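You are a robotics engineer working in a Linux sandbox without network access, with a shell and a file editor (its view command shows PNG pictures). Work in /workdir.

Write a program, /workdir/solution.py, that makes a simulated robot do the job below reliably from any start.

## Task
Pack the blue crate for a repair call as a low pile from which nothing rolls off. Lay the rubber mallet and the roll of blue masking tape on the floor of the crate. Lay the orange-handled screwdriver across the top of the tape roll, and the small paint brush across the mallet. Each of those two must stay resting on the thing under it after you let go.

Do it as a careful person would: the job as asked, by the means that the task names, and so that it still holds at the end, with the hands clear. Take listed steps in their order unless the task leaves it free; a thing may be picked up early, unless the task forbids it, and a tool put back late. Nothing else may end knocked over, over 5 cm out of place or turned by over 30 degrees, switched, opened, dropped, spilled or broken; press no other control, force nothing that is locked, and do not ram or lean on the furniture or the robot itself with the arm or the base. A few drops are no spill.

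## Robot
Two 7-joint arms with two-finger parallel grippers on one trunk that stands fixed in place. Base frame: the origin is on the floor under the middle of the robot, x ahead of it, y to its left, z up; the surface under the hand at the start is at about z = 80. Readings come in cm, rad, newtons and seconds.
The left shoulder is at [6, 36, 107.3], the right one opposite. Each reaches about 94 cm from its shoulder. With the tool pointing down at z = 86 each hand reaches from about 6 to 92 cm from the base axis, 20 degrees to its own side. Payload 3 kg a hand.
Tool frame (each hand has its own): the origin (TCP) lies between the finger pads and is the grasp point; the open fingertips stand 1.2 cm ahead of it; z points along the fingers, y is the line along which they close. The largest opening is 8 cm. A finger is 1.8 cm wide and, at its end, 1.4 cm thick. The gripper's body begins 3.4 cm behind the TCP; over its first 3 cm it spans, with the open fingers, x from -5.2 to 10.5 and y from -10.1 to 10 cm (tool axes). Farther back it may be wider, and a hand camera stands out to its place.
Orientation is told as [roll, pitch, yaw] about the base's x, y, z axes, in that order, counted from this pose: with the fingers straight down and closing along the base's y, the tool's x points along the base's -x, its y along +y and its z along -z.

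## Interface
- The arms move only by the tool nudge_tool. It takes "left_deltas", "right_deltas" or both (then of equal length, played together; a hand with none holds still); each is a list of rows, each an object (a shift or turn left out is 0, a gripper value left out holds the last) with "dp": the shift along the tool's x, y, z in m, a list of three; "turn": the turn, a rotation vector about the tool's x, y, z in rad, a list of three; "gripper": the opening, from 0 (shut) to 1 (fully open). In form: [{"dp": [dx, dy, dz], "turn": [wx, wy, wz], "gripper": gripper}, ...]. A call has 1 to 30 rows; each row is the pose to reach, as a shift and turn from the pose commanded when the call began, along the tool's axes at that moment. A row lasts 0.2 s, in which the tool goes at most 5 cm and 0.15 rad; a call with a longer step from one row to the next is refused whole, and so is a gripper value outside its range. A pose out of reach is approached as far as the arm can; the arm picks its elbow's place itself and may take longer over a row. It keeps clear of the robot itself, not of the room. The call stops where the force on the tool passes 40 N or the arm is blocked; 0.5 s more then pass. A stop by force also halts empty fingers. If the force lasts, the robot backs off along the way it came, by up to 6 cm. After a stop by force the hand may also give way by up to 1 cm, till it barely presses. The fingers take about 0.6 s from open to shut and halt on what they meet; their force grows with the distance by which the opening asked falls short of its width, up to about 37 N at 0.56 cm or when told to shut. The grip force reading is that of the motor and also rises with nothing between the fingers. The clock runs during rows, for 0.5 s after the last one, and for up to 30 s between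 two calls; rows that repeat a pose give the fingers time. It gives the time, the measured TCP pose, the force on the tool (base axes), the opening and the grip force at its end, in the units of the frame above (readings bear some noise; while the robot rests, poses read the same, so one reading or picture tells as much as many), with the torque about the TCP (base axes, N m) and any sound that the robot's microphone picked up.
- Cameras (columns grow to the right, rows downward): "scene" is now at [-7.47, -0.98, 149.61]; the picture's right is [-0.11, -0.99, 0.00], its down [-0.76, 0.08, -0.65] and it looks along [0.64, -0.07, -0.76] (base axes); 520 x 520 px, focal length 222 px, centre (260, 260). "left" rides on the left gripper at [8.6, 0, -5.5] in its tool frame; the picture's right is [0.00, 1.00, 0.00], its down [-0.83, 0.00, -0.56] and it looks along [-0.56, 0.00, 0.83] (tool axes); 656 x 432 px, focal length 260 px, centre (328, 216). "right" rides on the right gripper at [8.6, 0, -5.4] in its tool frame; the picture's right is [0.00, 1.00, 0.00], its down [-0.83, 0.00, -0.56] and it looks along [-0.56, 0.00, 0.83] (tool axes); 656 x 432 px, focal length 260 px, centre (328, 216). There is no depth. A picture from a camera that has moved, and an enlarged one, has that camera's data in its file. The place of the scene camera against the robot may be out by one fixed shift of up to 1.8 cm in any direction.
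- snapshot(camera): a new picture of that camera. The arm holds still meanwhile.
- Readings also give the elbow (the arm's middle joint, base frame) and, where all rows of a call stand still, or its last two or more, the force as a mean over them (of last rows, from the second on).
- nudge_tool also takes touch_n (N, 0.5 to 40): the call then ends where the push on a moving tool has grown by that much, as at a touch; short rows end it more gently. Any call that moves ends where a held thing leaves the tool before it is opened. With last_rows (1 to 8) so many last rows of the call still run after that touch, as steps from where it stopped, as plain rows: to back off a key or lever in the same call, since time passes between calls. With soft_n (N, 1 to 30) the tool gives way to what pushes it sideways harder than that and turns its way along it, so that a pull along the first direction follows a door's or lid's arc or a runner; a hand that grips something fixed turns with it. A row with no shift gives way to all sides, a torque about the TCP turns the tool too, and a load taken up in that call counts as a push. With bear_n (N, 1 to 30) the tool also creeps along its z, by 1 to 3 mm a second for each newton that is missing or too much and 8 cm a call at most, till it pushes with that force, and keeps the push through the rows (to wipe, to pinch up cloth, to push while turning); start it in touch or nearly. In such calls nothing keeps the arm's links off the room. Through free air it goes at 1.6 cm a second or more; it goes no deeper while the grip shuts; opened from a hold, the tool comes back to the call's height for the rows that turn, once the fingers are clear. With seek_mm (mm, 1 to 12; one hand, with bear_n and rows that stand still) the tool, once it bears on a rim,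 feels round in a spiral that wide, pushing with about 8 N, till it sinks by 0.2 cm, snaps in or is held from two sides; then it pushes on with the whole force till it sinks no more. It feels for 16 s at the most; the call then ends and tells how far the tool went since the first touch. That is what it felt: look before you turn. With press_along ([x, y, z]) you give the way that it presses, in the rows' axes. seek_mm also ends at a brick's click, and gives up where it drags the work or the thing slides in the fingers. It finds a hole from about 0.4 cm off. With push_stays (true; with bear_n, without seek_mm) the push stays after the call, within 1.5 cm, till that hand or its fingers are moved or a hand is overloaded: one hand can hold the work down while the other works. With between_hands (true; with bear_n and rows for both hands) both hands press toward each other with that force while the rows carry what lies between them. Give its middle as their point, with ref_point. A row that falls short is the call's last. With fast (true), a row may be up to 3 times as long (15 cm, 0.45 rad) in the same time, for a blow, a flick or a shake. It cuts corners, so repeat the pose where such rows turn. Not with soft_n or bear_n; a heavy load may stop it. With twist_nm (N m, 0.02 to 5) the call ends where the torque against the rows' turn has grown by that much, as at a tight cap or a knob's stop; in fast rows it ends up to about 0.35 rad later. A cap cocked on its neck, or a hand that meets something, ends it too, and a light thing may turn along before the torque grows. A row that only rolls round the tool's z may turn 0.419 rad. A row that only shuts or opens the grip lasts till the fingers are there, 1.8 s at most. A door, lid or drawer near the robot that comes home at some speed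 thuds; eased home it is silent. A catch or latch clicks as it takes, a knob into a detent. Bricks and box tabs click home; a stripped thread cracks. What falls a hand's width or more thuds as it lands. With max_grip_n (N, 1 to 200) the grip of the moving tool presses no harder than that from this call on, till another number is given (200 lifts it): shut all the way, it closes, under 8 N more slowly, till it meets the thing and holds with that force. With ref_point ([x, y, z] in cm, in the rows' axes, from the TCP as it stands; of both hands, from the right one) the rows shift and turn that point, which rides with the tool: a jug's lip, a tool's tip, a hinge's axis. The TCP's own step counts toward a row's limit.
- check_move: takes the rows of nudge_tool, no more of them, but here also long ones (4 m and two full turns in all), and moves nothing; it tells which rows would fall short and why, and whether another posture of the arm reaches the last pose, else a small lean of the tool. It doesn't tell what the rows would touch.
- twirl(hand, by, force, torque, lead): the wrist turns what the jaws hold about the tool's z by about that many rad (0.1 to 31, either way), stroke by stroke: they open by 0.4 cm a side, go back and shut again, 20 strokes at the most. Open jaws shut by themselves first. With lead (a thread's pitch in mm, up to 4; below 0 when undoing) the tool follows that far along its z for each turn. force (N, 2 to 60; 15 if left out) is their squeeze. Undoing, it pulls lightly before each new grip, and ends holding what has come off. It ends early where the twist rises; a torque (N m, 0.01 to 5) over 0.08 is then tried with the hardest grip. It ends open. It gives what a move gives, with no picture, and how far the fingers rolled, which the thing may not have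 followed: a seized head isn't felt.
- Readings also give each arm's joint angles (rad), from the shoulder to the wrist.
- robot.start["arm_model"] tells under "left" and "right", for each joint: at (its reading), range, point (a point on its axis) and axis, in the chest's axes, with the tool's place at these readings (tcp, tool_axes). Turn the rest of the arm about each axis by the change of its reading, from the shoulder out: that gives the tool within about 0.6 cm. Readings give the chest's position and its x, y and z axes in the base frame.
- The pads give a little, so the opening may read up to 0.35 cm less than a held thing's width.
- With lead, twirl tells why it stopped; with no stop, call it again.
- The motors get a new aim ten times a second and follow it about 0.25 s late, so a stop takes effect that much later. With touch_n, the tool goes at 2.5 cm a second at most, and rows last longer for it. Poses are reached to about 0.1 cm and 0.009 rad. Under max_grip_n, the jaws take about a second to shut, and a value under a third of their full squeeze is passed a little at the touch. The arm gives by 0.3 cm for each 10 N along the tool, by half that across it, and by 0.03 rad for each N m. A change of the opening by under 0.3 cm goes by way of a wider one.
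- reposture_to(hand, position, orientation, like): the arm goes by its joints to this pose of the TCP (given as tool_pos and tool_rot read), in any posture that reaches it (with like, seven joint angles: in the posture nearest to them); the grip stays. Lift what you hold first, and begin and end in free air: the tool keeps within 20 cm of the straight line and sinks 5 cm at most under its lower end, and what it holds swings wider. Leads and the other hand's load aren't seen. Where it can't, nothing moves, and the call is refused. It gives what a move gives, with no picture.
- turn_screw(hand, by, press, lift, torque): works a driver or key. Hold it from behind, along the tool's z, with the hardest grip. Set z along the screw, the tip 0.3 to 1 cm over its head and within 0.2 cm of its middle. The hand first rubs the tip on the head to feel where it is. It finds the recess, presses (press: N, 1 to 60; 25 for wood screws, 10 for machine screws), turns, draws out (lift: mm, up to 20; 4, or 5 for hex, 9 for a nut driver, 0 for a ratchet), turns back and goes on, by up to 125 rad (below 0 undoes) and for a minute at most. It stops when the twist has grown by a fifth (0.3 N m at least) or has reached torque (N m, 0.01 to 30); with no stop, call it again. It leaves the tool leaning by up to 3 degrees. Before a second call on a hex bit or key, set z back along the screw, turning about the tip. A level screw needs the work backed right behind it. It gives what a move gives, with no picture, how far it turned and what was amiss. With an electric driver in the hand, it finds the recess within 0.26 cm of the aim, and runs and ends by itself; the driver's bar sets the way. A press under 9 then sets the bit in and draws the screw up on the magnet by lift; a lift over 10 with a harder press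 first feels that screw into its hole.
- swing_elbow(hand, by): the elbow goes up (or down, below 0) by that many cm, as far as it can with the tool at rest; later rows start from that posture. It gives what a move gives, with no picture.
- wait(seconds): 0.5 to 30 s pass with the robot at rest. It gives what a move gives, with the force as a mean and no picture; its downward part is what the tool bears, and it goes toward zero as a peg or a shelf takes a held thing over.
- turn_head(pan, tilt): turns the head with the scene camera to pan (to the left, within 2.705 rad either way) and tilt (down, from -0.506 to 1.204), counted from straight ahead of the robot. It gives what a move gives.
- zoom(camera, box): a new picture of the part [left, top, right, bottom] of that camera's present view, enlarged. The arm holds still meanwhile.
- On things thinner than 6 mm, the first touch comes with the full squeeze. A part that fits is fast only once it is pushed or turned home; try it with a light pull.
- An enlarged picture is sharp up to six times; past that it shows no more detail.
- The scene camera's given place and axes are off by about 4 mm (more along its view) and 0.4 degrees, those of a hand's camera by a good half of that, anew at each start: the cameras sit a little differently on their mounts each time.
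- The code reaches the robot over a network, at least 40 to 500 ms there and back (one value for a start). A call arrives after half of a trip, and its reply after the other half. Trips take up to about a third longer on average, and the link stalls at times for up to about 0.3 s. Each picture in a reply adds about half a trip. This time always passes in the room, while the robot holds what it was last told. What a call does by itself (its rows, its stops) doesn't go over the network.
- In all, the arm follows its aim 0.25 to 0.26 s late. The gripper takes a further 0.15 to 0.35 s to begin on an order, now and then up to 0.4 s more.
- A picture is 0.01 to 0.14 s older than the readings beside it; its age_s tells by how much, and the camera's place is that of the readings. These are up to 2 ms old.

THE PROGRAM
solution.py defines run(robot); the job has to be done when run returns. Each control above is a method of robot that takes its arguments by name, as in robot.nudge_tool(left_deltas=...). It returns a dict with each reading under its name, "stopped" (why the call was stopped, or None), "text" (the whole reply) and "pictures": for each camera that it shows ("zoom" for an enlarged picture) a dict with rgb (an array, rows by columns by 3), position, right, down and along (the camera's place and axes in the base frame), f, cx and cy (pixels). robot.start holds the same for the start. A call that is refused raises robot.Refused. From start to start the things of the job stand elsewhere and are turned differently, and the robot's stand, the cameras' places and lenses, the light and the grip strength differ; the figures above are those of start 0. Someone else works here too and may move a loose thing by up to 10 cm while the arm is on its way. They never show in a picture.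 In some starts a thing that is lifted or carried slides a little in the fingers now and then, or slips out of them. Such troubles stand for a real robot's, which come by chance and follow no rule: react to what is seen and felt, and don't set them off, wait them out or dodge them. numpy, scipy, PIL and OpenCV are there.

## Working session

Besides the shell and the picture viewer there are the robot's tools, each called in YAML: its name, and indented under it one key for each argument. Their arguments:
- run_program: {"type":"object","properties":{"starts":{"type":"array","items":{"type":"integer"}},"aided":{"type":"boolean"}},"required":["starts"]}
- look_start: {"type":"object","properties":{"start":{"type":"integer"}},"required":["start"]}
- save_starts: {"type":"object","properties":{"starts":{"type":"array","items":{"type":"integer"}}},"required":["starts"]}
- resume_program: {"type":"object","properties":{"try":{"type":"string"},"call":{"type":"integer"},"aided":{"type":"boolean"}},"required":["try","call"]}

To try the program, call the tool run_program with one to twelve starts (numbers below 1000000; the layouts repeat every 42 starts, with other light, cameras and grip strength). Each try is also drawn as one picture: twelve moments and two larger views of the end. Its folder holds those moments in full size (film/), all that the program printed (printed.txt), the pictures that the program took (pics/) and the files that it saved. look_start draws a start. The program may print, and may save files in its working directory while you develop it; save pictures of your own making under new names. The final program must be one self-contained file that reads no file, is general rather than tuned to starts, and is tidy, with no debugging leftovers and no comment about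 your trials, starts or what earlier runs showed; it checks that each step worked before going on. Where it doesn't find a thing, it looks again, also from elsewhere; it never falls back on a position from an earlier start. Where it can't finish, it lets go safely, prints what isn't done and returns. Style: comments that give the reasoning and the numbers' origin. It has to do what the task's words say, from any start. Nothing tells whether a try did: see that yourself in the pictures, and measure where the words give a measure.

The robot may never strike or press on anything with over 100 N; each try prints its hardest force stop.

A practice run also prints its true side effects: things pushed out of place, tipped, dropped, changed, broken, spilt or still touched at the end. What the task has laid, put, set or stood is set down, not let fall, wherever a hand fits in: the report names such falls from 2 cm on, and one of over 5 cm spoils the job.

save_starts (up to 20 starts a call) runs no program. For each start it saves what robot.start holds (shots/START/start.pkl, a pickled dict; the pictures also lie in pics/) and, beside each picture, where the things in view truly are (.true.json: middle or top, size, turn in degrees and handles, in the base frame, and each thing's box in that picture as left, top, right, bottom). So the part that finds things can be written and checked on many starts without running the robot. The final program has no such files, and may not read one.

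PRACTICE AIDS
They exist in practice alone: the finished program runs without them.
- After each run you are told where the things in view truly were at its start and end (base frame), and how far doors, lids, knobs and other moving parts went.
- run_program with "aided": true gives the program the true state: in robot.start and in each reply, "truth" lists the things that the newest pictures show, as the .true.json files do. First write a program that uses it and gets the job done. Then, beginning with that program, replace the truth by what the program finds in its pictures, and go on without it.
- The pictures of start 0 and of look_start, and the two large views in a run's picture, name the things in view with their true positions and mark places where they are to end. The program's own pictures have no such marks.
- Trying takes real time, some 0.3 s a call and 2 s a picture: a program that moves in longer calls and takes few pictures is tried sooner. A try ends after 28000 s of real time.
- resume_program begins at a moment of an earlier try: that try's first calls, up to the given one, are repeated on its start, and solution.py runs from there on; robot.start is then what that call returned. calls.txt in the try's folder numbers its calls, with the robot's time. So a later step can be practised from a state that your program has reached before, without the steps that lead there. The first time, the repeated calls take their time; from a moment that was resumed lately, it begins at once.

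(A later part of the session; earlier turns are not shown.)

View /workdir/runs/012_start11/film.png

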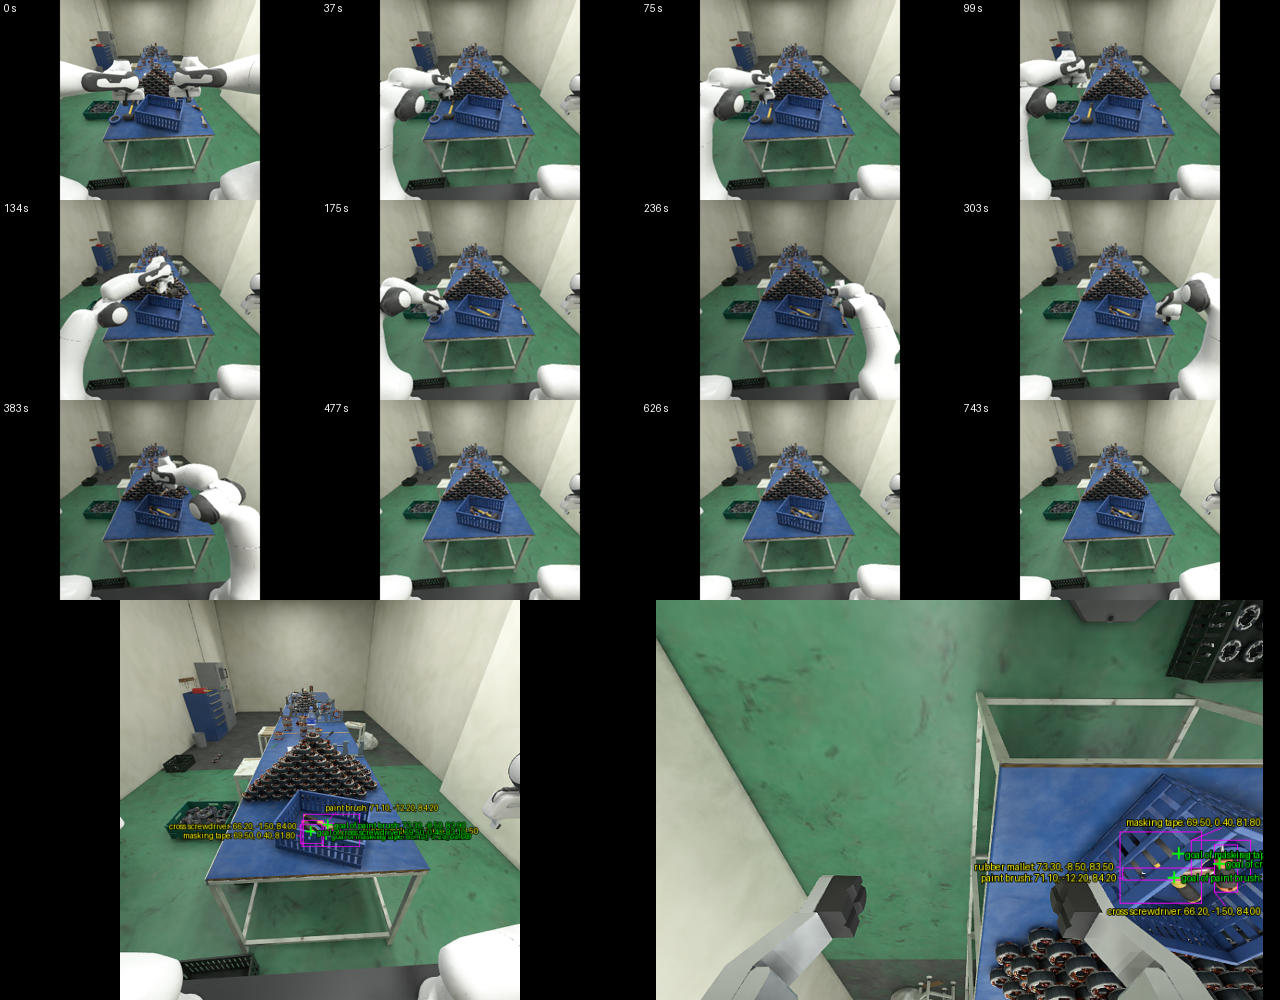

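```bash
cd /workdir/dev && wc -l p*.py && cat p1_geom.py p2_vision.py
```

```text
  208 p1_geom.py
  253 p2_vision.py
  428 p3_plan.py
  499 p4_job.py
 1388 total
"""Pack the crate: mallet and tape on its floor, screwdriver across the tape, brush across the mallet.

Lengths are in cm and angles in rad; a pose is a 4 x 4 matrix. Everything is found with the hand
cameras by fitting the things' shapes to the colours seen. Every carry is planned against the
arm's reach and the room, felt for with the wrist, and checked in a picture afterwards.
"""
import itertools
from collections import namedtuple

import cv2
import numpy as np
from scipy import ndimage
from scipy.spatial.transform import Rotation

# ------------------------------------------------------------------------------------ geometry

TABLE_Z = 80.0
FLOOR_Z = 80.6                          # the crate's floor
RIM_Z = 95.0                            # the crate measures 40 x 30 x 15
RIM_OUTER = np.array([19.65, 14.75])    # half sizes of the rim's light top face, as pictured
RIM_INNER = np.array([18.7, 13.8])
DOWN = np.diag([-1.0, 1.0, -1.0, 1.0])  # the tool's axes at zero roll, pitch and yaw


def pose(x=0.0, y=0.0, z=0.0, yaw=0.0, pitch=0.0, roll=0.0):
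    """One pose, or a stack of them if the arguments are arrays. Pitch lowers the +x end."""
    x, y, z, yaw, pitch, roll = np.broadcast_arrays(x, y, z, yaw, pitch, roll)
    out = np.tile(np.eye(4), (x.size, 1, 1))
    out[:, :3, :3] = Rotation.from_euler('xyz', np.c_[roll.ravel(), pitch.ravel(), yaw.ravel()]).as_matrix()
    out[:, :3, 3] = np.c_[x.ravel(), y.ravel(), z.ravel()]
    return out.reshape(x.shape + (4, 4))


def combos(*values):
    """All combinations of the values, as one array for each argument."""
    return [v.ravel() for v in np.meshgrid(*values, indexing='ij')]


def inverse(frame):
    return np.linalg.inv(frame)


def apply(frame, points):
    """Points (M, 3) given in the frame, or in each of a stack of frames, in the outer frame."""
    return np.asarray(points, float) @ np.swapaxes(frame[..., :3, :3], -1, -2) + frame[..., None, :3, 3]


def shifted(frame, shift):
    out = frame.copy()
    out[..., :3, 3] += shift
    return out


def raised(frame, height):
    return shifted(frame, (0, 0, height))


def unit(v):
    return v / np.maximum(np.linalg.norm(v, axis=-1, keepdims=True), 1e-9)


def wrap(angle):
    return (angle + np.pi) % (2 * np.pi) - np.pi


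def yaw_of(frame):
    return np.arctan2(frame[..., 1, 0], frame[..., 0, 0])


def tilt_of(frame):
    return np.arccos(np.clip(np.abs(frame[..., 2, 2]), 0, 1))


def gap(a, b):
    """Level distance between two poses."""
    return np.linalg.norm(a[..., :2, 3] - b[..., :2, 3], axis=-1)


def angle_between(a, b):
    return np.arccos(np.clip((np.sum(a[..., :3, :3] * b[..., :3, :3], axis=(-1, -2)) - 1) / 2, -1, 1))


def blend(a, b, shares):
    """Poses on the straight way from a to b."""
    out = np.tile(a, (len(shares), 1, 1))
    turn = Rotation.from_matrix(a[:3, :3].T @ b[:3, :3]).as_rotvec()
    out[:, :3, :3] = a[:3, :3] @ Rotation.from_rotvec(np.outer(shares, turn)).as_matrix()
    return shifted(out, np.outer(shares, b[:3, 3] - a[:3, 3]))


def corners(xs, ys, zs):
    return np.array(list(itertools.product(xs, ys, zs)), float)


# -------------------------------------------------------------------------------------- things

BACK, DARK, PALE, YELLOW, ORANGE, METAL, ANY = range(7)  # BACK: the blue of table and crate


def rod(*stations, half_thickness=None):
    """Corner points of a convex piece along x from (x, half width) pairs; round unless flattened."""
    angles = np.arange(16) * np.pi / 8
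    return np.array([(x, w * np.cos(a), (half_thickness or w) * np.sin(a)) for x, w in stations for a in angles])


def disc(radius, z):
    angles = np.arange(36) * np.pi / 18
    return np.c_[radius * np.cos(angles), radius * np.sin(angles), np.full(36, z)]


class Thing:
    """A thing of the job: its shape and colours, measured in enlarged pictures, and where it is.

    Its frame sits on its long axis at half its length, with x toward the head, tip or bristles.
    """
    name = ''
    pieces = ()        # (colour, corner points) of convex pieces
    key = 0.0          # x of a boldly coloured spot on the axis, from which a search starts
    height = 0.0       # of the frame over a flat surface that the thing lies on
    pitch = 0.0        # with which it lies there
    bars = ()          # its plan as round-ended bars: (one end, other end, radius, top)
    bulky = 0          # so many of the first bars are in the way even of the hand that holds it
    holds = ()         # (x, y, z, yaw of the hand, width, cost); no cost: fit for dragging only
    rolls = (0.0,)     # sideways leans of the hand with which it can be held
    same = pose()[None]  # turns that leave it as it is
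    spots = ()         # (x, y, top) where a fingertip may stroke it
    stroke_n = 4.0     # press with which the pads' friction drags it
    touch_n = 3.0      # push that tells that it is down

    def __init__(self):
        self.pose = None
        self.support = None  # the thing that it is to rest on
        centres = [np.linspace(a, b, int(np.hypot(*np.subtract(a, b)) / 1.5) + 2) for a, b, _, _ in self.bars]
        self.balls = np.pad(np.concatenate(centres), ((0, 0), (0, 1)))
        self.radii = np.concatenate([np.full(len(c), bar[2]) for c, bar in zip(centres, self.bars)])

    def lying(self, x, y, yaw, surface=TABLE_Z):
        return pose(x, y, surface + self.height, yaw, self.pitch)

    def heading(self, where):
        return yaw_of(where)

    def moved_from(self, before):
        """The level shift and turn that lead from an earlier pose to the present one."""
        return (pose(*self.pose[:2, 3], 0, self.heading(self.pose))
                @ inverse(pose(*before[:2, 3], 0, self.heading(before))))


class Mallet(Thing):
    name = 'mallet'
    pieces = ((DARK, rod((-5.05, 2.5), (-4.6, 2.8), (0, 2.9), (4.6, 2.8), (5.05, 2.5))[:, [1, 0, 2]] + [13.1, 0, 0]),
              (YELLOW, rod((-2.8, 1.2), (10.2, 1.2))),
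              (YELLOW, rod((-6.4, 1.35), (-4.0, 1.42), (-2.8, 1.2))),
              (DARK, rod((-15.0, 1.6), (-6.4, 1.4))),
              (ANY, rod((-15.95, 1.2), (-15.0, 1.6))))
    key, height, pitch = 3.0, 2.2, -0.054
    bars = (((11.7, -3.8), (11.7, 3.8), 1.5, 2.6), ((14.5, -3.8), (14.5, 3.8), 1.5, 2.6), ((-14.5, 0), (10, 0), 1.5, 1.3))
    bulky = 2
    # Its weight acts at x = 8.6, so it is held by the shaft next to the head, best with the camera
    # over the handle. Beside a wall it can still be dragged by the head.
    holds = ((7.5, 0, 0.3, 0, 2.4, 0.0), (6.2, 0, 0.3, 0, 2.4, 0.7), (7.5, 0, 0.3, np.pi, 2.4, 1.5), (6.2, 0, 0.3, np.pi, 2.4, 2.0),
             *((13.1, y, 0.5, yaw, 5.7, None) for y in (-3.2, 3.2) for yaw in (-np.pi / 2, np.pi / 2)))
    rolls = (-0.24, -0.12, 0.0, 0.12, 0.24)
    spots, stroke_n = ((7.5, 0, 1.2),), 10.0


class Tape(Thing):
    name = 'tape'
    # The tape is as blue as the table, so only the top of its card core is looked for.
    pieces = ((ANY, disc(3.8, 1.3)), (METAL, disc(4.15, 1.25)))
    key, height = 3.97, 1.25
    bars = (((0, 0), (0, 0), 5.6, 1.25),)
    holds = ((0, 4.7, 0.3, 0, 1.8, 0.0), (0, 4.7, 0.3, np.pi, 1.8, 0.0))  # too wide to span: pinched by its wall
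    same = pose(yaw=np.arange(24) * np.pi / 12)
    spots = tuple((x, y, 1.25) for x, y, _ in disc(4.7, 0)[::3])

    def heading(self, where):
        return 0.0


class Screwdriver(Thing):
    name = 'screwdriver'
    pieces = ((ORANGE, rod((-10.2, 0.6), (-9.7, 1.3), (-8.6, 1.65))),
              (DARK, rod((-8.6, 1.65), (-6.0, 1.7), (-2.4, 1.25))),
              (ORANGE, rod((-2.4, 1.25), (-0.6, 1.3), (0.0, 0.9))),
              (METAL, rod((0.0, 0.3), (9.5, 0.3), (10.2, 0.1))))
    key, height, pitch = -5.5, 1.3, 0.04
    bars = (((-8.6, 0), (-1.5, 0), 1.7, 1.7), ((0, 0), (10, 0), 0.3, 0.3))
    holds = tuple((x, 0, z, yaw, width, cost) for yaw in (0, np.pi) for x, z, width, cost in (
        (-5.0, 0.2, 3.3, 0.0), (-7.0, 0.2, 3.3, 1.5), (-1.3, 0.3, 2.6, 1.5),
        (1.8, 0.3, 0.6, None), (4.5, 0.4, 0.6, 4.0), (7.5, 0.5, 0.6, 6.0)))
    same = pose(roll=np.linspace(-0.24, 0.24, 7))
    spots = ((-4.5, 0, 1.55), (-7.0, 0, 1.6))


class Brush(Thing):
    name = 'brush'
    pieces = ((PALE, rod((-7.7, 0.25), (-7.2, 0.75), (-5.8, 1.0), (-2.2, 0.7), half_thickness=0.45)),
              (PALE, rod((-2.2, 0.7), (-0.1, 1.45), (1.2, 1.68), half_thickness=0.45)),
              (METAL, rod((1.2, 1.72), (3.85, 1.72), half_thickness=0.6)),
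              (DARK, rod((3.85, 1.7), (7.7, 1.8), half_thickness=0.5)))
    key, height = 5.7, 0.6
    bars = (((-6.7, 0), (0, 0), 1.0, 0.6), ((1.0, 0), (6.3, 0), 1.85, 0.6))
    holds = tuple((x, 0, 0.85, yaw, width, cost) for yaw in (0, np.pi)
                  for x, width, cost in ((2.5, 3.5, 0.0), (-5.2, 2.0, 3.0)))
    spots, touch_n = ((0.5, 0, 0.5), (2.5, 0, 0.6)), 1.5


# -------------------------------------------------------------------------------------- vision

def soft(value, width):
    return 0.5 + 0.5 * np.tanh(value / width)


class View:
    """A hand camera's picture as soft colour classes, with the hand itself masked out."""

    def __init__(self, picture, tool, opening):
        self.eye = np.array(picture['position'], float)
        self.axes = np.array([picture['right'], picture['down'], picture['along']], float)
        self.f = picture['f']
        self.centre = np.array([picture['cx'], picture['cy']]) - 0.5  # array indices are pixel middles
        rgb = cv2.GaussianBlur(np.asarray(picture['rgb'], np.float32), (0, 0), 0.6)
        r, g, b = cv2.split(rgb)
        self.shade = np.log(g + 10)
        # Warmth reads about -0.3 on blue (and on the green floor, by the second term), 0 on black,
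        # 0.15 on wood and 0.3 on yellow and orange, whatever the brightness; limits lie halfway.
        green = np.maximum(0, g - np.maximum(r, b)) / (g + 10)
        warmth = (r - b) / (r + b + 20) - green
        solid = soft(warmth + 0.12, 0.07)
        self.blue = (1 - solid) * (green < 0.05) * soft(b - 75, 15)  # lit blue: table, crate and tape
        light = np.maximum(soft(g - 135, 30), soft(warmth - 0.13, 0.05))
        vivid = soft(warmth - 0.18, 0.06)
        red = soft((r - g) / (r + g + 20) - 0.11, 0.04)
        self.classes = np.stack([1 - solid, solid * (1 - light), solid * light,
                                 vivid * (1 - red), vivid * red, solid, 0.5 + 0 * solid])
        a = opening / 2
        finger = np.r_[corners((-1.05, 1.05), (a - 0.15, a + 1.6), (1.35, -0.8)),
                       corners((-1.4, 1.4), (a + 0.1, a + 3.1), (-3.6,))]
        mask = np.ones(r.shape, np.uint8)
        for piece in (finger, finger * [1, -1, 1], corners((-5.2, 2.3), (-10.1, 10.1), (-3.4,))):
            hull = cv2.convexHull(self.project(apply(tool, piece)).astype(np.int32))
            cv2.fillConvexPoly(mask, hull, 0)
        mask[[0, 1, -2, -1], :] = mask[:, [0, 1, -2, -1]] = 0  # what falls outside is clipped to the border
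        self.open = mask.astype(np.float32)

    def project(self, points):
        q = (points - self.eye) @ self.axes.T
        return self.centre + self.f * q[..., :2] / np.maximum(q[..., 2:], 1e-3)

    def pixels(self, points):
        """Row and column for each point, kept inside the picture."""
        at = self.project(points)
        return np.clip(at[..., 1], 0, self.open.shape[0] - 1), np.clip(at[..., 0], 0, self.open.shape[1] - 1)

    def sample(self, image, points):
        """The image, and whether the room is in view there, at a grid of points."""
        row, col = (v.astype(np.float32) for v in self.pixels(points))
        return cv2.remap(image, col, row, cv2.INTER_LINEAR), cv2.remap(self.open, col, row, cv2.INTER_LINEAR) > 0.99


class Outline:
    """The borders between a thing's colours as seen from `eye`, all in the thing's frame."""

    def __init__(self, thing, eye, spacing=0.35):
        self.eye = eye
        self.cones = []  # nearest piece last, so that it covers the others
        points, normals, inside = [], [], []
        for colour, piece in sorted(thing.pieces, key=lambda p: -np.linalg.norm(p[1].mean(0) - eye)):
            ahead = unit(piece.mean(0) - eye)
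            side = unit(np.cross(ahead, [0.6, 0.8, 0.05]))
            rays = piece - eye
            flat = rays @ np.array([side, np.cross(ahead, side)]).T / np.maximum(rays @ ahead, 0.1)[:, None]
            start = piece[cv2.convexHull(flat.astype(np.float32), returnPoints=False)[:, 0]]
            end = np.roll(start, -1, axis=0)
            planes = unit(np.cross(start - eye, end - eye))
            planes *= -np.sign(planes @ ahead)[:, None]
            self.cones.append((colour, planes))
            walked = np.r_[0, np.cumsum(np.linalg.norm(end - start, axis=1))]
            along = np.arange(spacing / 2, walked[-1], spacing)
            edge = np.searchsorted(walked, along) - 1
            points.append(start[edge] + unit(end - start)[edge] * (along - walked[edge])[:, None])
            normals.append(planes[edge])
            inside.append(np.full(len(edge), colour))
        points, normals, inside = map(np.concatenate, (points, normals, inside))
        outside = self.colour_at(points + 0.15 * normals)
        keep = (self.colour_at(points - 0.15 * normals) == inside) & (outside != inside)
        keep &= (inside != ANY) & (outside != ANY) & ((inside != METAL) | (outside == BACK))
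        self.points, self.normals, self.inside, self.outside = points[keep], normals[keep], inside[keep], outside[keep]

    def colour_at(self, points):
        colour = np.full(len(points), BACK)
        for piece_colour, planes in self.cones:
            colour[((points - self.eye) @ planes.T).max(1) < 0] = piece_colour
        return colour

    def probes(self, stride):
        """Points on both sides of the borders, the colour due at each, and weights that sum to 1."""
        points = np.concatenate([(self.points + d * self.normals)[k % stride::stride]
                                 for k, d in enumerate((-0.7, -0.17, 0.35, 0.8))])
        colour = self.colour_at(points)
        points, colour = points[colour != ANY], colour[colour != ANY]
        weight = 1 / np.sqrt(np.bincount(colour)[colour])  # small coloured parts tell the most
        back = colour == BACK
        weight[back] *= weight[~back].sum() / weight[back].sum()  # so that bare table scores nothing
        return points, colour, weight / weight.sum()


def agreement(view, poses, probes):
    """For each pose: how well the colours fit (-1 to 1; unseen probes add 0) and the share in view."""
    points, colour, weight = probes
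    scores, shares = [], []
    for chunk in np.array_split(poses, len(poses) // 1500 + 1):
        row, col = (np.rint(v).astype(np.intp) for v in view.pixels(apply(chunk, points)))
        seen = view.open[row, col]
        scores.append((seen * (2 * view.classes[colour, row, col] - 1)) @ weight)
        shares.append(seen @ weight)
    return np.concatenate(scores), np.concatenate(shares)


def outline_in(view, thing, where):
    return Outline(thing, apply(inverse(where), [view.eye])[0])


def border_misses(view, thing, where, reach):
    """How far the outline is from the nearest colour borders, how a move would change that, and weights."""
    outline = outline_in(view, thing, where)
    offsets = np.arange(-reach - 0.3, reach + 0.31, 0.05)
    row, col = view.pixels(apply(where, outline.points[:, None] + offsets[:, None] * outline.normals[:, None]))
    inner, outer = (ndimage.map_coordinates(view.classes, [colour[:, None] + 0 * row, row, col], order=1)
                    for colour in (outline.inside, outline.outside))
    seen = view.open[row.astype(np.intp), col.astype(np.intp)].min(1)
    step = -ndimage.gaussian_filter1d(inner - outer, 2.0, order=1, axis=1)
    peak = np.argmax(step * np.exp(-0.5 * (offsets / reach) ** 2), axis=1)
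    near = np.maximum(step, 0) * (np.abs(offsets - offsets[peak, None]) < 0.26)
    miss = near ** 2 @ offsets / ((near ** 2).sum(1) + 1e-9)
    # A clean border sums to 2. Neighbouring points share their errors, so each counts as good to 0.25 cm.
    weight = seen * (near.sum(1) / 2 / 0.25) ** 2
    return miss, np.c_[outline.normals, np.cross(outline.points, outline.normals)], weight


Fit = namedtuple('Fit', 'pose quality share')  # how well the part in view fits (up to 1); the share in view


def refine(views, thing, where, prior, spread):
    """Slide the outline onto the colour borders near it (least squares, stray borders weighted down).

    `spread` tells how far the pose may be from `prior`: along and about the thing's x, y and z.
    """
    stiffness = np.diag(np.asarray(spread, float) ** -2)
    for reach in (1.2, 0.8, 0.5, 0.5, 0.3, 0.3):
        miss, slope, trust = map(np.concatenate, zip(*(border_misses(view, thing, where, reach) for view in views)))
        off = inverse(prior) @ where
        off = np.r_[off[:3, 3], Rotation.from_matrix(off[:3, :3]).as_rotvec()]
        move = np.zeros(6)
        for scale in (reach / 2, reach / 3, reach / 4):
            weighted = slope.T * trust / (1 + ((miss - slope @ move) / scale) ** 2)
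            move = np.linalg.solve(weighted @ slope + stiffness, weighted @ miss - stiffness @ off)
        where = where @ pose(*move[:3], *move[:2:-1])
    score, share = np.sum([agreement(view, where[None], outline_in(view, thing, where).probes(1)) for view in views], axis=(0, 2))
    return Fit(where, score / max(share, 1e-3), share / len(views))


def merit(fit):
    return fit.quality * np.sqrt(fit.share)


def likeliest(views, thing, poses, count, about=None):
    """The few poses, not alike, that fit the colours best. The outline is that of the pose `about`
    which they lie around, or else that from above."""
    score = 0
    for view in views:
        outline = Outline(thing, np.array([0, 0, 60.0])) if about is None else outline_in(view, thing, about)
        score = score + agreement(view, poses, outline.probes(4))[0]
    best = []
    for _ in range(count):
        best.append(poses[np.argmax(score)])
        score[(gap(poses, best[-1]) < 1.5) & (angle_between(poses, best[-1]) < 0.25)] = -np.inf
    return best


def lying_at(view, thing, spots):
    """All ways in which the thing could lie flat with its key spot over one of the spots that is not blue."""
    solid, seen = view.sample(view.classes[METAL], spots[None] + [0, 0, thing.height + 1.0])
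    spots = spots[seen[0] & (solid[0] > 0.3)]
    index, yaw = combos(np.arange(len(spots)), np.arange(60) * np.pi / 30)
    x, y, z = spots[index].T
    return thing.lying(x - thing.key * np.cos(yaw), y - thing.key * np.sin(yaw), yaw, z) if len(x) else ()


def rim_scores(view, centre, yaw, span, cell):
    """How well the rim's eight edges fit changes of shade, for crate centres on a square grid."""
    margin = int(round(span / cell))
    half = np.rint((RIM_OUTER + 1.0) / cell).astype(int) + margin
    u, v = np.meshgrid(*(np.arange(-h, h + 1) * cell for h in half), indexing='ij')
    points = apply(pose(*centre, RIM_Z, yaw), np.stack([u, v, 0 * u], -1))
    values, seen = view.sample(np.dstack([view.shade, view.blue]), points)
    lag = max(1, int(round(0.2 / cell)))
    total = 0
    for axis in (0, 1):
        shade, blue, known = (np.swapaxes(m, 0, axis) for m in (values[..., 0], values[..., 1], seen))
        rise = (np.roll(shade, -lag, 0) - np.roll(shade, lag, 0)) * np.roll(known, -lag, 0) * np.roll(known, lag, 0)
        # Averaging along the wall keeps long straight edges and wipes out slots and clutter.
        rise = np.tanh(ndimage.uniform_filter1d(rise, int(3 / cell), axis=1) / 0.25)
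        length = int(2 * RIM_INNER[1 - axis] / cell) | 1
        window = slice(half[1 - axis] - margin, half[1 - axis] + margin + 1)
        signed, plain, foreign = (ndimage.uniform_filter1d(m, length, axis=1)[:, window]
                                  for m in (rise, np.abs(rise), known * (1 - blue)))
        rows = half[axis] + np.arange(-margin, margin + 1)
        score = 0
        for side in (-1, 1):
            outer, inner = side * RIM_OUTER[axis] / cell, side * RIM_INNER[axis] / cell
            # The rim is blue and faces the light, so it is mostly brighter than what lies beside it.
            for line, offset in ((0.3 * plain - 0.7 * side * signed, outer), (0.3 * plain + 0.7 * side * signed, inner),
                                 (-1.5 * foreign, (outer + inner) / 2)):
                score = score + ndimage.shift(line, (-offset, 0), order=1)[rows]
        total = total + np.swapaxes(score, 0, axis)
    return total / 8


def fit_crate(views, about, turns, span, cell, loyalty=0.0):
    """The crate's best pose within `span` and these turns of the pose `about`, and its score.

    `loyalty` is the score that a move of 1 cm must gain; it holds what the views leave open.
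    """
    best = (about, -np.inf)
    for turn in turns:
        score = sum(rim_scores(view, about[:2, 3], yaw_of(about) + turn, span, cell) for view in views)
        u, v = np.meshgrid(*[(np.arange(len(score)) - len(score) // 2) * cell] * 2, indexing='ij')
        score = score - loyalty * (u ** 2 + v ** 2 + (15 * turn) ** 2)
        if score.max() > best[1]:
            best = (about @ pose(yaw=turn) @ pose(u.flat[score.argmax()], v.flat[score.argmax()]), score.max())
    return best


def measure_table(left, right):
    """The table's near, right and left edge and the pile's front and right end, from two high views."""
    xs, ys = np.arange(35, 125, 0.5), np.arange(-80, 70, 0.5)
    points = np.stack([*np.meshgrid(xs, ys, indexing='ij'), np.full((len(xs), len(ys)), TABLE_Z)], -1)

    def profile(view, image, x_range, y_range, axis):
        """The mean of the image along a strip of the table, for each x (axis 0) or y (axis 1)."""
        value, seen = view.sample(image, points)
        seen &= ((points[..., :2] >= [x_range[0], y_range[0]]) & (points[..., :2] <= [x_range[1], y_range[1]])).all(-1)
        return (value * seen).sum(1 - axis) / np.maximum(seen.sum(1 - axis), 1)

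    def onset(values, places, depth):
        """Where the values step up and stay up for `depth` cm."""
        n = int(2 * depth)
        sums = np.r_[0, np.cumsum(np.r_[np.zeros(n), values, np.zeros(n)])]
        return places[np.argmax((sums[2 * n:] - 2 * sums[n:-n] + sums[:-2 * n])[:len(values)])]

    y_left = onset(profile(left, left.blue, (58, 90), (0, 70), 1)[::-1], ys[::-1], 8)
    y_right = onset(profile(right, right.blue, (58, 90), (-80, -20), 1), ys, 8)
    near = onset(profile(left, left.blue, (35, 80), (y_left - 14, y_left - 2), 0)
                 + profile(right, right.blue, (35, 80), (y_right + 2, y_right + 14), 0), xs, 8)
    front = onset(profile(left, 1 - left.blue, (85, 125), (y_left - 35, y_left - 8), 0), xs, 12)
    end = onset(profile(right, 1 - right.blue, (front + 1, front + 9), (y_right + 2, y_right + 45), 1), ys, 8)
    return near, y_right, y_left, front - 1.0, end - 1.0  # the pile's round parts bulge by about 1 cm
```

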